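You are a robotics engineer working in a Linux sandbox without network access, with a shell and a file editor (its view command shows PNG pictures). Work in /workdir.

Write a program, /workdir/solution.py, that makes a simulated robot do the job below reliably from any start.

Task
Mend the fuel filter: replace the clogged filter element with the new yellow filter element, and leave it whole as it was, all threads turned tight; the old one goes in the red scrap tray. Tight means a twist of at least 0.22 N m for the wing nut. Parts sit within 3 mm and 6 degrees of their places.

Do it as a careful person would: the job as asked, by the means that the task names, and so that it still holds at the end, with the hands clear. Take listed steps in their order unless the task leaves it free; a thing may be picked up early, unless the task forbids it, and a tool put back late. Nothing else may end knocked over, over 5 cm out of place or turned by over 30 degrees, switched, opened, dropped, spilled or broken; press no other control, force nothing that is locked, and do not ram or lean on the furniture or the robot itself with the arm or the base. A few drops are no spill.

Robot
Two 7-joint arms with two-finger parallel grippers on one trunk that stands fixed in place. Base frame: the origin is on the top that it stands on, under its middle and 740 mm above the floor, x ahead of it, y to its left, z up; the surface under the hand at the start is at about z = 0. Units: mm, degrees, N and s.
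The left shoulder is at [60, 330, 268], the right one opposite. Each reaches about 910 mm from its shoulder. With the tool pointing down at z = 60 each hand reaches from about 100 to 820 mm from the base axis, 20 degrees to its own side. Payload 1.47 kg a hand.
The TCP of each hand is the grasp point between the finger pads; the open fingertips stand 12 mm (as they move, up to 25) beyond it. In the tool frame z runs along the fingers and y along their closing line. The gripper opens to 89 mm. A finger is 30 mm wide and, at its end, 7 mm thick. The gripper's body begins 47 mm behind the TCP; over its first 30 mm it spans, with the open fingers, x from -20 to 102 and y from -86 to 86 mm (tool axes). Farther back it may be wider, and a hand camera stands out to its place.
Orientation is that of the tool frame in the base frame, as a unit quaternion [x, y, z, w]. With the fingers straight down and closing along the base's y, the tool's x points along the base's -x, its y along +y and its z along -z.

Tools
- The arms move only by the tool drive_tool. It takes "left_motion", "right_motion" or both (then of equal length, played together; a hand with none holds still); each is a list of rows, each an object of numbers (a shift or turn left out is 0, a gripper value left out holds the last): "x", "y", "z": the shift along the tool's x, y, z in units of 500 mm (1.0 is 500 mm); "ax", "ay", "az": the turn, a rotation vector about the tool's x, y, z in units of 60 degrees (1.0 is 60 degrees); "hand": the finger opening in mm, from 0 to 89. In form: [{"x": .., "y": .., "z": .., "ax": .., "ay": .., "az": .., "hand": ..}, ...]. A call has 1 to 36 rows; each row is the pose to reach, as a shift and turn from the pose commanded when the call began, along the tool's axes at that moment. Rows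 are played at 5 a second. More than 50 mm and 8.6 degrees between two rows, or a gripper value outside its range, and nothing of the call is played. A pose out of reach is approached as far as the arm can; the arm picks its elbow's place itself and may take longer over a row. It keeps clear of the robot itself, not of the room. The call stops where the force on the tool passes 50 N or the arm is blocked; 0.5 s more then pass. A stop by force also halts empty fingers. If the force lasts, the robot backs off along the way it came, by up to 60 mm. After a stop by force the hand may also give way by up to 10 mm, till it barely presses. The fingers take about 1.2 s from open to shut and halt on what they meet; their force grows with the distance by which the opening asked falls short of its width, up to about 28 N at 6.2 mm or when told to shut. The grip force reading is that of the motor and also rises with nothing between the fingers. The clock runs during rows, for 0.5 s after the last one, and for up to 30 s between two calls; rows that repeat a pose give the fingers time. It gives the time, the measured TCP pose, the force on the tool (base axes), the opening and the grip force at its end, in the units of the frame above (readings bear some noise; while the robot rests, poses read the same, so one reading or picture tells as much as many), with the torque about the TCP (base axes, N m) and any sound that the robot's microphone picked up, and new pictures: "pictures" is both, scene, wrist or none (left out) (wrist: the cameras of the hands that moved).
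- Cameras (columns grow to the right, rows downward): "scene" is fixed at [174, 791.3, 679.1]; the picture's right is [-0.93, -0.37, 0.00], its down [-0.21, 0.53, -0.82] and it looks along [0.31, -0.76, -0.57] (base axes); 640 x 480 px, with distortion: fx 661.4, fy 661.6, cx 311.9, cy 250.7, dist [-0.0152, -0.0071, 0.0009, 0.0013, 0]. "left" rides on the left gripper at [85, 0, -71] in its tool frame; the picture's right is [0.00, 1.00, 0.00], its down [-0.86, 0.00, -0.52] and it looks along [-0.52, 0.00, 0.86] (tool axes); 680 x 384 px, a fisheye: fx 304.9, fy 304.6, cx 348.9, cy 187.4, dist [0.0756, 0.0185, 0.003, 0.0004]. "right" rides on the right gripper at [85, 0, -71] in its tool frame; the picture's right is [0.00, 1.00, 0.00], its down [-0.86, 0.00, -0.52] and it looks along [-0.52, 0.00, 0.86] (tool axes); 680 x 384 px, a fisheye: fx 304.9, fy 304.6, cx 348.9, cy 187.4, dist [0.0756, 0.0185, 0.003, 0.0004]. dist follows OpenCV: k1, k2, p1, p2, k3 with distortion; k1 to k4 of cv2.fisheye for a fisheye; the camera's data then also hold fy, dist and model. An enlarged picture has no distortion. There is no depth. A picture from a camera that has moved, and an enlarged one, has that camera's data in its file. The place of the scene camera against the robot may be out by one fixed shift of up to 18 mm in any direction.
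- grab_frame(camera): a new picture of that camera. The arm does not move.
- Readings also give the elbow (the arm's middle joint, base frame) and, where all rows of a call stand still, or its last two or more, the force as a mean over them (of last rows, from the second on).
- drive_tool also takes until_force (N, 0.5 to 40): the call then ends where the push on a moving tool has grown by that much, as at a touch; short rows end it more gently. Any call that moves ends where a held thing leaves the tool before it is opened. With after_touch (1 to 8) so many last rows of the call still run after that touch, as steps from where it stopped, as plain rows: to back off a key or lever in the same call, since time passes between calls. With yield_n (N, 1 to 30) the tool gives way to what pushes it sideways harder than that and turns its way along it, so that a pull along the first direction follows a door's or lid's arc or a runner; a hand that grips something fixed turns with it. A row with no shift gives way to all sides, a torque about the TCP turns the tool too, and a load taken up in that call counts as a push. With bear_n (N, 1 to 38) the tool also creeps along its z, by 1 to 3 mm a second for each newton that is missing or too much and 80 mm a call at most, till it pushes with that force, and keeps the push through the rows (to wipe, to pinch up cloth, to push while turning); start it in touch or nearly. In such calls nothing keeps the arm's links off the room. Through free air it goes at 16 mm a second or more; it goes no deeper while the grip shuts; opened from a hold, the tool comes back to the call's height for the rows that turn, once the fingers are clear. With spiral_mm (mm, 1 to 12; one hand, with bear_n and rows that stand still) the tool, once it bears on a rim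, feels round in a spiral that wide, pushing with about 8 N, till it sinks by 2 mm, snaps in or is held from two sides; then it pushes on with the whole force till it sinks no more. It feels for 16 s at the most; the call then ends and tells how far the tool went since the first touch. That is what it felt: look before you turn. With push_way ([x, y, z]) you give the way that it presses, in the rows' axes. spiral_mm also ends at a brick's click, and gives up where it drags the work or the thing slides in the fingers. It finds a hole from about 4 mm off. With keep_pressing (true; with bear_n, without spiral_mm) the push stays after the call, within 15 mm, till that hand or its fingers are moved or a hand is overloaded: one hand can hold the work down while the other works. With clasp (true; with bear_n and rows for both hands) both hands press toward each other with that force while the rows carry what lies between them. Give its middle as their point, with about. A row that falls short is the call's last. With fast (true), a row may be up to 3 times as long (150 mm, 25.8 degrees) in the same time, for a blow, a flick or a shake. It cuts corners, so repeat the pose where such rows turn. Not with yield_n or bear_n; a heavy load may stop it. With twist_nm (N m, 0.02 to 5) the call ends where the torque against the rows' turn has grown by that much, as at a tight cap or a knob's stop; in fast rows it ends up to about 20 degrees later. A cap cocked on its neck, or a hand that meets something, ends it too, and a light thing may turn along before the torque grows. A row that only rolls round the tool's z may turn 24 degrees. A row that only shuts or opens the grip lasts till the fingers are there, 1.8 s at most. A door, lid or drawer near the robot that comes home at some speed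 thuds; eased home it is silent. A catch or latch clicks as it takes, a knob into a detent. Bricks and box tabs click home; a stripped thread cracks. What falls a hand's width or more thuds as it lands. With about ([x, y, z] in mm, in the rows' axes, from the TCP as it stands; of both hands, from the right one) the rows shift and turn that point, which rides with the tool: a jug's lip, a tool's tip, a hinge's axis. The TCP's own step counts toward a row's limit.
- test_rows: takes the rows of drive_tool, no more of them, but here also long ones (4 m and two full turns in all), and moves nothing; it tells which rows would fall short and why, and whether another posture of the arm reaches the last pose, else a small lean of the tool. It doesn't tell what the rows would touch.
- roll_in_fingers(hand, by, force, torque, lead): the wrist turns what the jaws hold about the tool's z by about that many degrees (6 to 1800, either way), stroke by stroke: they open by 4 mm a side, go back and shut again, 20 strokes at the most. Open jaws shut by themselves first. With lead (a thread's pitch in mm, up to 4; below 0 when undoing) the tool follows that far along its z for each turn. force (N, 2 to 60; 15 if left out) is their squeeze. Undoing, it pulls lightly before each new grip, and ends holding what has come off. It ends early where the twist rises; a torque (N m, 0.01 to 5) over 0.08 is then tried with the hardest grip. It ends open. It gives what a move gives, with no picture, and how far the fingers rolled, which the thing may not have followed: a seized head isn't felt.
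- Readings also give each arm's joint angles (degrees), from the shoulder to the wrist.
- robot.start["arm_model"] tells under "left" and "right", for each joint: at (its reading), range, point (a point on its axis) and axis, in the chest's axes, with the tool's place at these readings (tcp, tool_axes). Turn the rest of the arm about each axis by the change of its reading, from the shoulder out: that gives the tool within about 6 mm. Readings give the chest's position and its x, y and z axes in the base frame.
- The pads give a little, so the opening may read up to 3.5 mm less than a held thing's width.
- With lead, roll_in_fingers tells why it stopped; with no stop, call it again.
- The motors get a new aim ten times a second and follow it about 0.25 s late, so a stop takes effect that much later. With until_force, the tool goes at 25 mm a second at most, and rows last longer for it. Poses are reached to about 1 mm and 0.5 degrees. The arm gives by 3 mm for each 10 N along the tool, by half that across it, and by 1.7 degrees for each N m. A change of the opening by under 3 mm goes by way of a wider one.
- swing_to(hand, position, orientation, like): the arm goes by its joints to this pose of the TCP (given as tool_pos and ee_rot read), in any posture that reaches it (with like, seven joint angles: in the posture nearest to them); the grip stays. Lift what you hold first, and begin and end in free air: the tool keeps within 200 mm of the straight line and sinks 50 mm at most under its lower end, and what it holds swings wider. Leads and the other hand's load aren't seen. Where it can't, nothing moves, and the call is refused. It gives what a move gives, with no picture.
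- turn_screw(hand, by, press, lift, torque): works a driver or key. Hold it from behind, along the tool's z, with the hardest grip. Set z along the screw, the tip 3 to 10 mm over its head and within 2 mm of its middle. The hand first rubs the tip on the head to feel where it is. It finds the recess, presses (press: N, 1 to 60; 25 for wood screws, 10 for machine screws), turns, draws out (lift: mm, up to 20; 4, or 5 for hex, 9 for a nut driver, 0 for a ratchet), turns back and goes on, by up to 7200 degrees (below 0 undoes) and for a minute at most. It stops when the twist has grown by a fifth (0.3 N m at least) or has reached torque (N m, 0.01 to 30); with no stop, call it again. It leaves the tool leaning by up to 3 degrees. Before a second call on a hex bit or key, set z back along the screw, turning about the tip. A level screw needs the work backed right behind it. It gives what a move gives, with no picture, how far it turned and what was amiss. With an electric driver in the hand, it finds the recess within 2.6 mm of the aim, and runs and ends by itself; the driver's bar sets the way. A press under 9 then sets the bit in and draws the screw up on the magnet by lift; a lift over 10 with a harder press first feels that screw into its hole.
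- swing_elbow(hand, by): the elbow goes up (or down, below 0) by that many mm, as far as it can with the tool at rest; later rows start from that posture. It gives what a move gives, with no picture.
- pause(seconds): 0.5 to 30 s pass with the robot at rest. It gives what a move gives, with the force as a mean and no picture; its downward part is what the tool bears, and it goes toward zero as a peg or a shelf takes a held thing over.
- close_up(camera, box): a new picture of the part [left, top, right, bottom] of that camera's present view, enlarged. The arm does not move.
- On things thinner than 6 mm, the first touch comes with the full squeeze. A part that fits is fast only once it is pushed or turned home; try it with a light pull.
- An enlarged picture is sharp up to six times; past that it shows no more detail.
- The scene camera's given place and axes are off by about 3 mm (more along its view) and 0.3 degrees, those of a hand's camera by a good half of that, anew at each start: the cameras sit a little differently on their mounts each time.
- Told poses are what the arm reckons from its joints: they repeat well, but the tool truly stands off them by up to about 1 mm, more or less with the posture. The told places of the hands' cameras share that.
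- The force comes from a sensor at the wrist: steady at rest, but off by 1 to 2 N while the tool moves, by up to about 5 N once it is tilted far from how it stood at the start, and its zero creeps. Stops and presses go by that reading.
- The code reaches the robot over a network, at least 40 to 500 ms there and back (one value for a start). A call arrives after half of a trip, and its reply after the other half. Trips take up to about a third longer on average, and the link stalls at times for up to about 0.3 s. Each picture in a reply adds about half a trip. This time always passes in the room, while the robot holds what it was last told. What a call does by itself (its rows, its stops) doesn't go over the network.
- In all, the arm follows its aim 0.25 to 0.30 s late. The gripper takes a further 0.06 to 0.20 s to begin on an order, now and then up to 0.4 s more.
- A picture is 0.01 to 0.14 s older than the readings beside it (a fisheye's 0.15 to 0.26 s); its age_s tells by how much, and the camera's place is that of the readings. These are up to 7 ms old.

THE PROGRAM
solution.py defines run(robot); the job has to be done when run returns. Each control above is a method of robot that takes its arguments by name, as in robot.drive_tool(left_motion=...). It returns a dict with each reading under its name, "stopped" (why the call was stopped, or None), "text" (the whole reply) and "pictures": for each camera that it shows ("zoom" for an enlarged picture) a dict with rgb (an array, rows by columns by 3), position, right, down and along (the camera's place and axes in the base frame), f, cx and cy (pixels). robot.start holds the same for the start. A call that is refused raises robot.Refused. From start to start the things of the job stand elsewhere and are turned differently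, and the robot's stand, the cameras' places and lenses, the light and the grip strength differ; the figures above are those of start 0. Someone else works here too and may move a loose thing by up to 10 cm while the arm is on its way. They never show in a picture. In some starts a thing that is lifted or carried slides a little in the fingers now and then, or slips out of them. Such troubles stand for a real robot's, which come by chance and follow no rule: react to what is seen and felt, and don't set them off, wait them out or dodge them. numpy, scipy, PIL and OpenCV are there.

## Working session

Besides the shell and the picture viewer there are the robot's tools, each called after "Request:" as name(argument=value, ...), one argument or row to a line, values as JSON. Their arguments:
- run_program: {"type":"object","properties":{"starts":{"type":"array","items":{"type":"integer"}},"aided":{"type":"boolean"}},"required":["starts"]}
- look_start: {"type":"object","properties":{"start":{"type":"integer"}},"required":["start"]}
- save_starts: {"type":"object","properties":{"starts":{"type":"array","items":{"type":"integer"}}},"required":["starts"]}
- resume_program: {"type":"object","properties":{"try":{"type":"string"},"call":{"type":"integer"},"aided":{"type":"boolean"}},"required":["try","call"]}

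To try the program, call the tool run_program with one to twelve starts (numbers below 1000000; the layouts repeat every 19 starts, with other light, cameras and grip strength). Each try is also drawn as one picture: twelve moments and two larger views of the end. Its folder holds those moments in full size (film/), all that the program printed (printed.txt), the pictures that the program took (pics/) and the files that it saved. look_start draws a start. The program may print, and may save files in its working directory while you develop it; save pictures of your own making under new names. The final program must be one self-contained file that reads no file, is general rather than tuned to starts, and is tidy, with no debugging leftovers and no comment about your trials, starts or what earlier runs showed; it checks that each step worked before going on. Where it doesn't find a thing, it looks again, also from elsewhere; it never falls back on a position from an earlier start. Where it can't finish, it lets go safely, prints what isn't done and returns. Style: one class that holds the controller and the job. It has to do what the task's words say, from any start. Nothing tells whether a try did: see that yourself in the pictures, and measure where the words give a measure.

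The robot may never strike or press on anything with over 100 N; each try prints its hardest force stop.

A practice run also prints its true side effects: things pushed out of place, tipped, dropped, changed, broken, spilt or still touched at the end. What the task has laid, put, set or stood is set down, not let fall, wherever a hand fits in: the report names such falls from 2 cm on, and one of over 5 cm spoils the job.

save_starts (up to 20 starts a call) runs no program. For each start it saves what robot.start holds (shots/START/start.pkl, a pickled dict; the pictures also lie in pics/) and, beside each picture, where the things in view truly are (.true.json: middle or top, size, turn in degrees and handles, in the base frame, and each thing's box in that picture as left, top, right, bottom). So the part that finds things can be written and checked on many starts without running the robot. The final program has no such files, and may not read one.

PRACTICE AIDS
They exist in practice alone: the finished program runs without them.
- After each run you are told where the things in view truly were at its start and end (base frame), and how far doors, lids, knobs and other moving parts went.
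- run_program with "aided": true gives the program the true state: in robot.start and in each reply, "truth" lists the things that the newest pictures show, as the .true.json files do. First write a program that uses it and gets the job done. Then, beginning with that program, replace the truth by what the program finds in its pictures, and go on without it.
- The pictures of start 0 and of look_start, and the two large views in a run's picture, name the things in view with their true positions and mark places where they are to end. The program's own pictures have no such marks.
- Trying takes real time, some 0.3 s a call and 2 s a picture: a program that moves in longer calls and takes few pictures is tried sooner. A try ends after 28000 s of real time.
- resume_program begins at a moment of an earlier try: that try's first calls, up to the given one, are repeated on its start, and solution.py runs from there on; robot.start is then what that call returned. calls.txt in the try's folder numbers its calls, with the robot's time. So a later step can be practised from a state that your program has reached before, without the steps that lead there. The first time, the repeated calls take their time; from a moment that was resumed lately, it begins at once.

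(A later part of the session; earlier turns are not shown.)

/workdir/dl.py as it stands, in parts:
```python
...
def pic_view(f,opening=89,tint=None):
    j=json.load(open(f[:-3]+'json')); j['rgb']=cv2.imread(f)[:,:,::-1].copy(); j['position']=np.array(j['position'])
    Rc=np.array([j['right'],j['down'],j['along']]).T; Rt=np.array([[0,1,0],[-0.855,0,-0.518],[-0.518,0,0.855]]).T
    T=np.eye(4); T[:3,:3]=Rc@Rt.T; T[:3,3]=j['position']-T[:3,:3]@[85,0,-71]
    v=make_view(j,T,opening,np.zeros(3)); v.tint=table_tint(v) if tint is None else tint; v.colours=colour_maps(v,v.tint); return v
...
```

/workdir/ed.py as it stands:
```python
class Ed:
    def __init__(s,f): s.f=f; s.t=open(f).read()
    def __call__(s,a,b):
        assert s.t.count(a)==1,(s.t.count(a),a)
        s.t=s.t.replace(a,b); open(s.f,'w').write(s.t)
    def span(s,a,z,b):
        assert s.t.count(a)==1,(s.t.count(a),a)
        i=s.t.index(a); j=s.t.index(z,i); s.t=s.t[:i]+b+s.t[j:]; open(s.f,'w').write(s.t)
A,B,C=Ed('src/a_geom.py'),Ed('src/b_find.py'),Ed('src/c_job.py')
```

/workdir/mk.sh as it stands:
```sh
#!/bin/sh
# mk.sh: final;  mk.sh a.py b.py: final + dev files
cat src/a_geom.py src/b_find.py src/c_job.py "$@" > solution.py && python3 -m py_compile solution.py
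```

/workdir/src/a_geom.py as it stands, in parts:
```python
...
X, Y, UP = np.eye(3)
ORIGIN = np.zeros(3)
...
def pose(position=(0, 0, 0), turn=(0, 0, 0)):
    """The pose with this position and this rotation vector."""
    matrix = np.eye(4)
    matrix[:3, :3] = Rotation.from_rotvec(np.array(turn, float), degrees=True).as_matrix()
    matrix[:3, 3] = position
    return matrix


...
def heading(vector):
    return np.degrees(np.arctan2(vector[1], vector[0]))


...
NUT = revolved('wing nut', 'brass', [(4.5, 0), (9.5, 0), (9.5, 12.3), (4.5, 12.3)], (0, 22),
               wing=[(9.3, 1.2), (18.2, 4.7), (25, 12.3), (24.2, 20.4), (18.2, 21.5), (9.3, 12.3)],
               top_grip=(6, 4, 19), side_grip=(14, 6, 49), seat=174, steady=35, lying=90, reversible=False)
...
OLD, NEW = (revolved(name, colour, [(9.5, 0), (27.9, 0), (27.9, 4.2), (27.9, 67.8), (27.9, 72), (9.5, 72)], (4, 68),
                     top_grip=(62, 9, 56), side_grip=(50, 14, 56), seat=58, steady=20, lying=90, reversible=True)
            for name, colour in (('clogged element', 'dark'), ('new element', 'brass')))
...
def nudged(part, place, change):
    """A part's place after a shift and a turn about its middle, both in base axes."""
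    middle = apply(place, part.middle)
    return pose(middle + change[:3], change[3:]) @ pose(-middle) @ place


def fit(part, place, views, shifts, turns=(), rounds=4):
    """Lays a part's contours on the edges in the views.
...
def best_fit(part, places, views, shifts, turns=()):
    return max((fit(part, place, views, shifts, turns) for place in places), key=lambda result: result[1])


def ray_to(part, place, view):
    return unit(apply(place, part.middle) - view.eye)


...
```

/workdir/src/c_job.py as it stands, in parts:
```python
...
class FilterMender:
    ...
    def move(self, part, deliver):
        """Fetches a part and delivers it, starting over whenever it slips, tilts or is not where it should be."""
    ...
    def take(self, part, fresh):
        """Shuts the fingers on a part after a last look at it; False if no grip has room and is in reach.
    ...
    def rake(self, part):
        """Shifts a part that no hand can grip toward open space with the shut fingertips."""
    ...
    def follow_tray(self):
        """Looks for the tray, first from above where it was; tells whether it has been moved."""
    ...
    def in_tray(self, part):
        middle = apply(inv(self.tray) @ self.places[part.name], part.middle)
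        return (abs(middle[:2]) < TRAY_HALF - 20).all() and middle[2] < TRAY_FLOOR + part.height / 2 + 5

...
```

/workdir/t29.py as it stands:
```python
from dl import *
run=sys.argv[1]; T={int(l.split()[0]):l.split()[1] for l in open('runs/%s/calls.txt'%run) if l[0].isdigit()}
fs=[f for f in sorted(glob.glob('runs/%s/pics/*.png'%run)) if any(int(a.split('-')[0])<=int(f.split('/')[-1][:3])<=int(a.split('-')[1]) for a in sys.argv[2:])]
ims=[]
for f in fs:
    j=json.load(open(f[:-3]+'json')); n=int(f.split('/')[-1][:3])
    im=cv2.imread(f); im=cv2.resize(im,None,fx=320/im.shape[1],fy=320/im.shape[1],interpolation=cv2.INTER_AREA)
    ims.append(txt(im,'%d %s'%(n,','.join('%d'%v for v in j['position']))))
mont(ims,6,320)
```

```bash
cd /workdir && awk '{printf "%s %s %s; ", $1,$2,substr($4,1,5)} $4=="grab_frame"{print ""}' runs/029_start2001/calls.txt | awk '{n=split($0,a,";"); s=""; for(i=(n>18?n-17:1);i<n;i++) s=s a[i] ";"; print s}' | sed -n '5,9p'
```

```text
 122 229.8 drive; 123 232.0 drive; 124 233.1 pause; 125 233.2 close; 126 233.8 test_; 127 235.7 drive; 128 236.9 drive; 129 238.0 pause; 130 238.1 close; 131 239.1 drive; 132 240.2 pause; 133 242.3 drive; 134 243.8 drive; 135 243.9 test_; 136 244.9 drive; 137 246.0 pause; 138 246.1 grab_;
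 178 305.8 drive; 179 309.2 drive; 180 310.3 pause; 181 310.4 close; 182 310.9 test_; 183 312.3 drive; 184 313.3 drive; 185 314.4 pause; 186 314.5 close; 187 317.2 drive; 188 318.4 pause; 189 319.8 drive; 190 321.2 drive; 191 321.3 test_; 192 322.7 drive; 193 323.8 pause; 194 323.9 grab_;
 231 378.1 drive; 232 379.5 drive; 233 380.6 pause; 234 380.7 close; 235 381.7 drive; 236 385.3 drive; 237 387.2 drive; 238 392.3 drive; 239 394.1 drive; 240 395.2 pause; 241 395.3 close; 242 395.6 test_; 243 398.0 drive; 244 398.1 test_; 245 399.1 drive; 246 400.2 pause; 247 400.3 grab_;
 285 462.0 drive; 286 463.2 drive; 287 464.6 drive; 288 465.7 pause; 289 465.8 close; 290 466.9 drive; 291 471.9 drive; 292 473.1 drive; 293 474.3 drive; 294 478.8 drive; 295 479.9 pause; 296 481.3 drive; 297 482.7 drive; 298 482.8 test_; 299 484.3 drive; 300 485.4 pause; 301 485.4 grab_;
 312 500.4 test_; 313 503.6 drive; 314 505.2 drive; 315 506.4 pause; 316 506.4 close; 317 507.5 drive; 318 512.5 drive; 319 513.6 drive; 320 515.0 drive; 321 520.2 drive; 322 521.2 pause; 323 522.7 drive; 324 524.1 drive; 325 524.2 test_; 326 525.6 drive; 327 526.7 pause; 328 526.8 grab_;
```

```bash
cd /workdir && rm -f view/a.jpg; python3 t29.py 029_start2001 124-145 443-457; cp view/a.jpg view/b.jpg; python3 t29.py 029_start2012 184-216 350-375; python3 -c "
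import cv2,numpy as np
cv2.imwrite('view/a.jpg',np.vstack([cv2.imread('view/b.jpg'),cv2.imread('view/a.jpg')]))"
```

```text
(no output)
```

View /workdir/view/a.jpg

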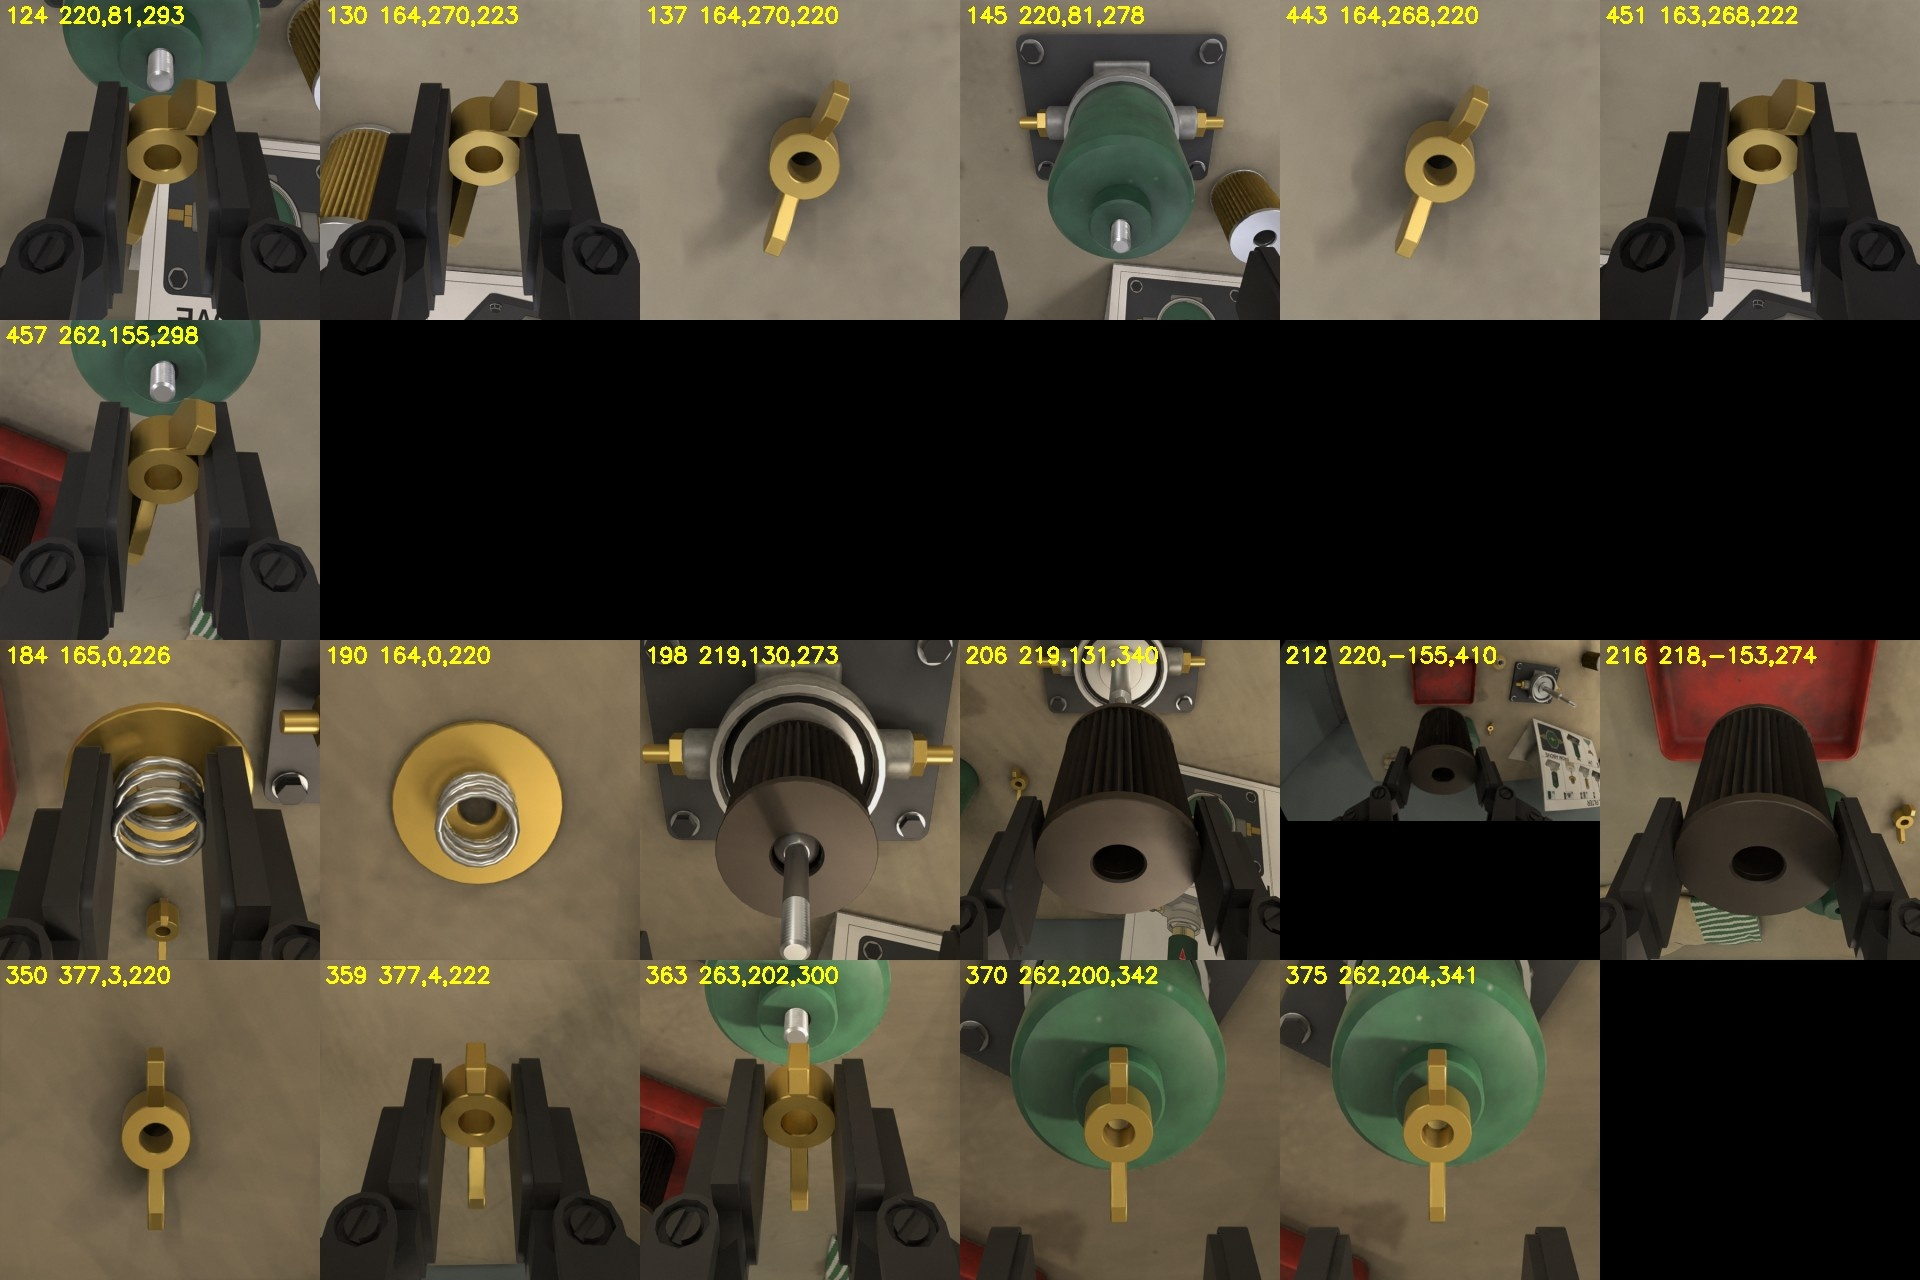

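```bash
cd /workdir && grep -H -A8 "DROP clogged" runs/0*/log.txt | cut -c1-190 | head -50; ls runs
```

```text
runs/020_start1002/log.txt:[622|358] DROP clogged element [ 308. -260.  295.   -0.   -0.] foot 220
runs/020_start1002/log.txt-[626|360] SETBACK the clogged element slipped out of the fingers
runs/020_start1002/log.txt-[647|380]   examine right [304.0, -256.0, 30.0] ([307.8, -260.9, 39.8], 3.7, 0) ([308.0, -260.0, 40.0], 4.0, 0, -90.0)
runs/020_start1002/log.txt-[653|382] grip clogged element right [308.0, -261.0, 79.0, 0.0, 0.0] 56
runs/020_start1002/log.txt-[677|400]   over [306.0, -306.0, 79.0, 0.0, 0.0]
runs/020_start1002/log.txt-[687|404]   touch foot 4.1 [-1.0, -0.0, 0.0]
runs/020_start1002/log.txt-[699|412] grip new element right [246.0, 202.0, 75.0, 0.0, 0.0] 56
runs/020_start1002/log.txt-[733|430]   touch foot 58.0 [0.0, -1.0, -0.0]
runs/020_start1002/log.txt-[737|434]   seat new element ([304.0, -20.0, 94.0], 58.0, 0, -141.0)
002_start0
003_start3
004_start0
005_start0
006_start0
007_start0
008_start0
009_start4
010_start0
010_start12
010_start13
010_start14
010_start2
010_start5
010_start6
010_start8
011_start12
011_start14
011_start24
011_start27
011_start6
011_start8
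012_start13
013_start1
013_start10
013_start11
013_start15
013_start16
013_start18
013_start7
013_start9
014_start0
014_start4
015_start0
016_start0
016_start10
017_start0
017_start11
017_start17
017_start3
018_start11
018_start3
019_start1001
019_start1002
019_start1003
019_start1004
020_start1001
020_start1002
020_start1003
020_start1004
020_start11
020_start3
021_start1002
022_start1002
023_start1002
024_start1002
025_start1002
026_start1002
027_start1002
028_start7
029_start2001
029_start2012
029_start2017
```

```bash
cd /workdir && cat > e1.py <<'EOF'
from ed import *
C('''                if part is OLD and self.in_tray(part):
                    return
                if not self.take(part, fresh):
                    self.rake(part)
''','''                if not self.take(part, fresh):
                    if part is OLD and self.in_tray(part):
                        return
                    self.rake(part)
''')
C('''        self.follow_tray()
        self.move(OLD, self.discard)
''','''        self.follow_tray()
        if not self.in_tray(OLD):
            self.move(OLD, self.discard)
''')
C('''        place, agreement = fit(part, expected, [view], [4 * X, 4 * Y, 2 * ray_to(part, expected, view)], turns)
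''','''        guesses = [nudged(part, expected, np.r_[ORIGIN, spin * UP]) for spin in ((0, -18, 18) if part.wing else [0])]
        place, agreement = best_fit(part, guesses, [view], [4 * X, 4 * Y, 2 * ray_to(part, expected, view)], turns)
''')
EOF
python3 e1.py; ./mk.sh; awk 'length>120{print FILENAME":"FNR": "$0}' src/*.py
cat > t30.py <<'EOF'
from dl import *
for run,n,xy in (('029_start2001',137,(250,270)),('029_start2001',443,(250,270)),('029_start2012',350,(460,0))):
    v=pic_view('runs/%s/pics/%03d_zoom.png'%(run,n),32,np.array([140,125,105.]))
    E=pose((*xy,0),UP*0)
    for spins in ((0,),(0,-18,18)):
        g=[nudged(NUT,E,np.r_[ORIGIN,s*UP]) for s in spins]
        P,q=best_fit(NUT,g,[v],[4*X,4*Y,2*ray_to(NUT,E,v)],[5*UP]); print(n,spins,P[:3,3].round(1),round(heading(P[:,0]),1),round(q,2))
EOF
python3 t30.py
```

```text
137 (0,) [249.6 271.9   0.4] -2.1 0.28
137 (0, -18, 18) [249.6 271.9   0.6] -22.3 0.56
443 (0,) [249.4 271.9   1.1] 1.2 0.27
443 (0, -18, 18) [249.6 271.8   0.4] -22.3 0.56
350 (0,) [ 4.64e+02 -2.00e-01 -1.10e+00] -2.0 0.53
350 (0, -18, 18) [ 4.644e+02 -3.000e-01 -2.100e+00] -2.1 0.54
```

Request:
run_program(
  starts=[3002,3003,3004,3006,3007,3010],
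  aided=false,
)

```text
start 3002: the program ran to its end; ended at 720 s after 420 calls; force stops 0; side effects: none; picture: runs/030_start3002/film.png
truly, at the start (base frame, mm): yellow filter element middle [472.0, 209.0, 36.0], turned 177.0 degrees; filter canister middle [305.0, 180.0, 108.0], turned -90.0 degrees; wing nut middle [305.0, 180.0, 177.0], turned -90.0 degrees; red scrap tray top [305.0, -105.0, 4.0], turned -90.0 degrees
truly, at the end (base frame, mm): yellow filter element middle [305.0, 181.0, 94.0], turned 177.0 degrees; filter canister middle [306.0, 180.0, 108.0], turned -90.0 degrees; wing nut middle [305.0, 180.0, 177.0], turned -90.0 degrees; clogged filter element middle [305.0, -107.0, 40.0], turned -95.0 degrees; red scrap tray top [305.0, -105.0, 4.0], turned -90.0 degrees; scrap tray middle [305.0, -105.0, 18.0], turned -90.0 degrees
Trying again: the spring plate slipped out of the fingers.
The filter is mended.

start 3003: the program ran to its end; ended at 688 s after 410 calls; force stops 0; side effects: none; picture: runs/030_start3003/film.png
truly, at the start (base frame, mm): yellow filter element middle [187.0, 198.0, 36.0], turned -138.0 degrees; filter canister middle [305.0, 180.0, 108.0], turned -90.0 degrees; wing nut middle [305.0, 180.0, 177.0], turned -90.0 degrees; red scrap tray top [305.0, -105.0, 4.0], turned -90.0 degrees; leaflet middle [513.0, 220.0, 133.0], turned -80.0 degrees; scrap tray middle [305.0, -105.0, 18.0], turned -90.0 degrees
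truly, at the end (base frame, mm): yellow filter element middle [306.0, 181.0, 94.0], turned -135.0 degrees; filter canister middle [306.0, 180.0, 108.0], turned -90.0 degrees; wing nut middle [305.0, 180.0, 177.0], turned -89.0 degrees; clogged filter element middle [317.0, -106.0, 40.0], turned -91.0 degrees; red scrap tray top [305.0, -105.0, 4.0], turned -90.0 degrees; scrap tray middle [305.0, -105.0, 18.0], turned -90.0 degrees
Trying again: the new element slipped out of the fingers.
The filter is mended.

start 3004: the program ran to its end; ended at 834 s after 410 calls; force stops 0; side effects: none; picture: runs/030_start3004/film.png
truly, at the start (base frame, mm): yellow filter element middle [186.0, 119.0, 36.0], turned 169.0 degrees; filter canister middle [305.0, 80.0, 108.0], turned -90.0 degrees; wing nut middle [305.0, 80.0, 177.0], turned -90.0 degrees; red scrap tray top [305.0, -205.0, 4.0], turned -90.0 degrees; scrap tray middle [305.0, -205.0, 18.0], turned -90.0 degrees; leaflet middle [548.0, 326.0, 133.0], turned -103.0 degrees
truly, at the end (base frame, mm): yellow filter element middle [305.0, 80.0, 94.0], turned 169.0 degrees; filter canister middle [305.0, 80.0, 108.0], turned -90.0 degrees; wing nut middle [305.0, 80.0, 177.0], turned -148.0 degrees; clogged filter element middle [305.0, -205.0, 40.0], turned -89.0 degrees; red scrap tray top [305.0, -205.0, 4.0], turned -90.0 degrees; scrap tray middle [305.0, -205.0, 18.0], turned -90.0 degrees; leaflet middle [548.0, 326.0, 133.0], turned -103.0 degrees
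Trying again: the wing nut slipped out of the fingers.
The filter is mended.

start 3006: the program ran to its end; ended at 789 s after 460 calls; force stops 0; side effects: none; picture: runs/030_start3006/film.png
truly, at the start (base frame, mm): yellow filter element middle [299.0, 242.0, 36.0], turned 143.0 degrees; filter canister middle [305.0, 80.0, 108.0], turned -90.0 degrees; wing nut middle [305.0, 80.0, 177.0], turned -90.0 degrees; red scrap tray top [305.0, -205.0, 4.0], turned -90.0 degrees; leaflet middle [540.0, 326.0, 133.0], turned -87.0 degrees; scrap tray middle [305.0, -205.0, 18.0], turned -90.0 degrees
truly, at the end (base frame, mm): yellow filter element middle [305.0, 80.0, 94.0], turned 143.0 degrees; filter canister middle [306.0, 80.0, 108.0], turned -90.0 degrees; wing nut middle [305.0, 80.0, 177.0], turned -89.0 degrees; clogged filter element middle [307.0, -206.0, 40.0], turned -90.0 degrees; red scrap tray top [305.0, -205.0, 4.0], turned -90.0 degrees; scrap tray middle [305.0, -205.0, 18.0], turned -90.0 degrees; leaflet middle [540.0, 326.0, 133.0], turned -87.0 degrees
The filter is mended.

start 3007: the program ran to its end; ended at 713 s after 414 calls; force stops 0; side effects: none; picture: runs/030_start3007/film.png
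truly, at the start (base frame, mm): yellow filter element middle [331.0, 266.0, 36.0], turned 171.0 degrees; filter canister middle [305.0, 80.0, 108.0], turned -90.0 degrees; wing nut middle [305.0, 80.0, 177.0], turned -90.0 degrees; red scrap tray top [305.0, -205.0, 4.0], turned -90.0 degrees; scrap tray middle [305.0, -205.0, 18.0], turned -90.0 degrees; leaflet middle [567.0, 226.0, 133.0], turned -93.0 degrees
truly, at the end (base frame, mm): yellow filter element middle [305.0, 81.0, 94.0], turned 171.0 degrees; filter canister middle [306.0, 80.0, 108.0], turned -89.0 degrees; wing nut middle [305.0, 80.0, 177.0], turned 82.0 degrees; clogged filter element middle [307.0, -206.0, 40.0], turned -83.0 degrees; red scrap tray top [305.0, -205.0, 4.0], turned -90.0 degrees; scrap tray middle [305.0, -205.0, 18.0], turned -90.0 degrees
Trying again: the wing nut slipped out of the fingers.
The filter is mended.

start 3010: the program ran to its end; ended at 723 s after 433 calls; force stops 0; side effects: none; picture: runs/030_start3010/film.png
truly, at the start (base frame, mm): yellow filter element middle [326.0, 238.0, 36.0], turned 16.0 degrees; filter canister middle [305.0, 80.0, 108.0], turned -90.0 degrees; wing nut middle [305.0, 80.0, 177.0], turned -90.0 degrees; red scrap tray top [305.0, -205.0, 4.0], turned -90.0 degrees; scrap tray middle [305.0, -205.0, 18.0], turned -90.0 degrees; leaflet middle [615.0, 68.0, 133.0], turned -89.0 degrees
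truly, at the end (base frame, mm): yellow filter element middle [306.0, 80.0, 94.0], turned 16.0 degrees; filter canister middle [306.0, 80.0, 108.0], turned -90.0 degrees; wing nut middle [305.0, 80.0, 177.0], turned -87.0 degrees; clogged filter element middle [307.0, -208.0, 40.0], turned -91.0 degrees; red scrap tray top [305.0, -205.0, 4.0], turned -90.0 degrees; scrap tray middle [305.0, -205.0, 18.0], turned -90.0 degrees
The filter is mended.
```

```bash
cd /workdir; cp -r src src_030
```

```text
(no output)
```

```bash
cd /workdir && rm -f view/a.jpg; for r in 030_start3004 030_start3007; do ls runs/$r/pics/*.png | sed 's/.*\///; s/.png//' | tr '\n' ' '; echo; done; python3 t29.py 030_start3004 300-999; cp view/a.jpg view/b.jpg; python3 t29.py 030_start3007 300-999; python3 -c "
import cv2,numpy as np
cv2.imwrite('view/a.jpg',np.vstack([cv2.imread('view/b.jpg'),cv2.imread('view/a.jpg')]))"; for r in 030_start3004 030_start3007; do tail -n 125 runs/$r/calls.txt | awk '{printf "%s %s %s; ", $1,$2,substr($4,1,2)}'; echo; echo; done
```

```text
000_left 000_right 000_scene 005_left 008_left 013_right 017_right 025_zoom 031_zoom 038_zoom 047_zoom 053_zoom 060_zoom 067_zoom 074_zoom 080_zoom 124_zoom 129_zoom 136_zoom 144_zoom 152_zoom 158_zoom 165_zoom 170_zoom 177_zoom 182_zoom 189_zoom 197_zoom 205_zoom 211_right 215_zoom 222_zoom 227_zoom 235_zoom 240_zoom 249_zoom 256_zoom 265_zoom 270_zoom 277_zoom 282_zoom 290_zoom 295_zoom 304_zoom 311_zoom 325_right 330_zoom 335_zoom 341_zoom 349_zoom 355_zoom 362_zoom 367_zoom 447_zoom 452_zoom 459_right 
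000_left 000_right 000_scene 005_left 008_left 013_right 016_right 024_zoom 029_zoom 036_zoom 044_zoom 050_zoom 057_zoom 064_zoom 071_zoom 077_zoom 121_zoom 132_zoom 138_zoom 144_zoom 156_zoom 161_zoom 168_zoom 175_zoom 184_zoom 189_zoom 196_zoom 202_zoom 209_zoom 214_zoom 221_zoom 228_zoom 236_zoom 242_right 246_zoom 253_zoom 260_zoom 268_zoom 273_zoom 282_zoom 289_zoom 298_zoom 303_zoom 309_zoom 316_zoom 323_zoom 328_zoom 337_zoom 344_zoom 353_zoom 357_zoom 365_zoom 370_zoom 450_zoom 454_zoom 460_right 
286 556.5 pa; 287 556.9 cl; 288 557.6 te; 289 560.9 dr; 290 562.2 dr; 291 563.5 pa; 292 563.9 cl; 293 572.0 te; 294 575.1 dr; 295 577.3 dr; 296 578.6 pa; 297 579.0 cl; 298 580.6 dr; 299 585.9 dr; 300 587.5 dr; 301 589.2 dr; 302 594.5 dr; 303 596.3 dr; 304 597.7 pa; 305 598.1 cl; 306 598.9 te; 307 600.0 dr; 308 602.5 dr; 309 603.9 pa; 310 604.3 cl; 311 605.8 dr; 312 608.2 dr; 313 620.2 dr; 314 621.8 dr; 315 623.5 dr; 316 624.9 pa; 317 625.3 cl; 318 626.4 te; 319 627.5 dr; 320 628.7 dr; 321 630.0 pa; 322 630.4 cl; 323 632.0 dr; 324 635.9 dr; 325 637.4 dr; 326 640.0 dr; 327 644.9 dr; 328 648.3 dr; 329 653.4 dr; 330 656.8 dr; 331 661.8 dr; 332 665.1 dr; 333 670.1 dr; 334 673.4 dr; 335 678.4 dr; 336 681.7 dr; 337 686.6 dr; 338 690.0 dr; 339 694.7 dr; 340 698.1 dr; 341 703.2 dr; 342 706.6 dr; 343 712.1 dr; 344 715.5 dr; 345 720.4 dr; 346 728.5 dr; 347 733.5 dr; 348 741.6 dr; 349 746.4 dr; 350 754.0 dr; 351 755.4 pa; 352 756.8 pa; 353 758.2 pa; 354 759.3 dr; 355 760.7 pa; 356 762.1 pa; 357 763.5 pa; 358 764.6 dr; 359 766.0 pa; 360 767.4 pa; 361 768.8 pa; 362 769.9 dr; 363 771.3 pa; 364 772.7 pa; 365 774.1 pa; 366 775.2 dr; 367 776.6 pa; 368 778.0 pa; 369 779.3 pa; 370 780.5 dr; 371 781.9 pa; 372 783.2 pa; 373 784.6 pa; 374 785.8 dr; 375 787.2 pa; 376 788.5 pa; 377 789.9 pa; 378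 791.1 dr; 379 792.4 pa; 380 793.8 pa; 381 795.2 pa; 382 796.4 dr; 383 797.7 pa; 384 799.1 pa; 385 800.5 pa; 386 801.6 dr; 387 803.0 pa; 388 804.4 pa; 389 805.8 pa; 390 806.9 dr; 391 808.3 pa; 392 809.7 pa; 393 811.1 pa; 394 812.6 dr; 395 814.4 dr; 396 815.8 pa; 397 816.1 cl; 398 817.2 te; 399 822.5 dr; 400 823.6 dr; 401 825.0 pa; 402 825.4 cl; 403 826.1 te; 404 827.4 dr; 405 827.8 te; 406 829.0 dr; 407 830.4 pa; 408 830.7 gr; 409 831.9 te; 410 833.4 dr; 

290 474.9 dr; 291 480.0 dr; 292 481.8 dr; 293 483.0 dr; 294 484.4 dr; 295 485.5 pa; 296 485.6 cl; 297 486.0 te; 298 486.8 dr; 299 488.6 dr; 300 489.7 dr; 301 491.3 dr; 302 492.4 pa; 303 492.5 cl; 304 493.5 dr; 305 498.6 dr; 306 499.8 dr; 307 501.3 dr; 308 506.3 dr; 309 507.5 dr; 310 508.6 pa; 311 508.7 cl; 312 509.1 te; 313 511.2 dr; 314 512.3 pa; 315 512.4 cl; 316 513.4 dr; 317 515.5 dr; 318 532.7 dr; 319 534.4 dr; 320 535.8 dr; 321 536.9 pa; 322 537.0 cl; 323 537.6 te; 324 538.9 dr; 325 539.7 dr; 326 540.8 pa; 327 540.9 cl; 328 541.9 dr; 329 545.5 dr; 330 547.0 dr; 331 549.0 dr; 332 553.6 dr; 333 556.7 dr; 334 561.3 dr; 335 564.4 dr; 336 569.2 dr; 337 572.2 dr; 338 577.3 dr; 339 580.3 dr; 340 585.0 dr; 341 588.0 dr; 342 592.9 dr; 343 595.9 dr; 344 600.5 dr; 345 603.6 dr; 346 608.2 dr; 347 611.2 dr; 348 615.7 dr; 349 618.7 dr; 350 623.6 dr; 351 631.4 dr; 352 636.0 dr; 353 643.9 dr; 354 648.5 dr; 355 653.8 dr; 356 654.9 pa; 357 656.0 pa; 358 657.1 pa; 359 657.9 dr; 360 659.0 pa; 361 660.1 pa; 362 661.2 pa; 363 662.0 dr; 364 663.1 pa; 365 664.2 pa; 366 665.3 pa; 367 666.1 dr; 368 667.2 pa; 369 668.3 pa; 370 669.4 pa; 371 670.2 dr; 372 671.3 pa; 373 672.4 pa; 374 673.5 pa; 375 674.3 dr; 376 675.4 pa; 377 676.5 pa; 378 677.5 pa; 379 678.4 dr; 380 679.5 pa; 381 680.6 pa; 382 681.7 pa; 383 682.5 dr; 384 683.6 pa; 385 684.7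 pa; 386 685.8 pa; 387 686.6 dr; 388 687.7 pa; 389 688.8 pa; 390 689.9 pa; 391 690.7 dr; 392 691.8 pa; 393 692.9 pa; 394 694.0 pa; 395 694.8 dr; 396 695.9 pa; 397 697.0 pa; 398 698.0 pa; 399 699.3 dr; 400 700.7 dr; 401 701.8 pa; 402 701.9 cl; 403 702.5 te; 404 706.5 dr; 405 707.6 pa; 406 707.7 cl; 407 707.9 te; 408 709.0 dr; 409 709.1 te; 410 709.9 dr; 411 711.0 pa; 412 711.1 gr; 413 711.7 te; 414 713.0 dr; 
```

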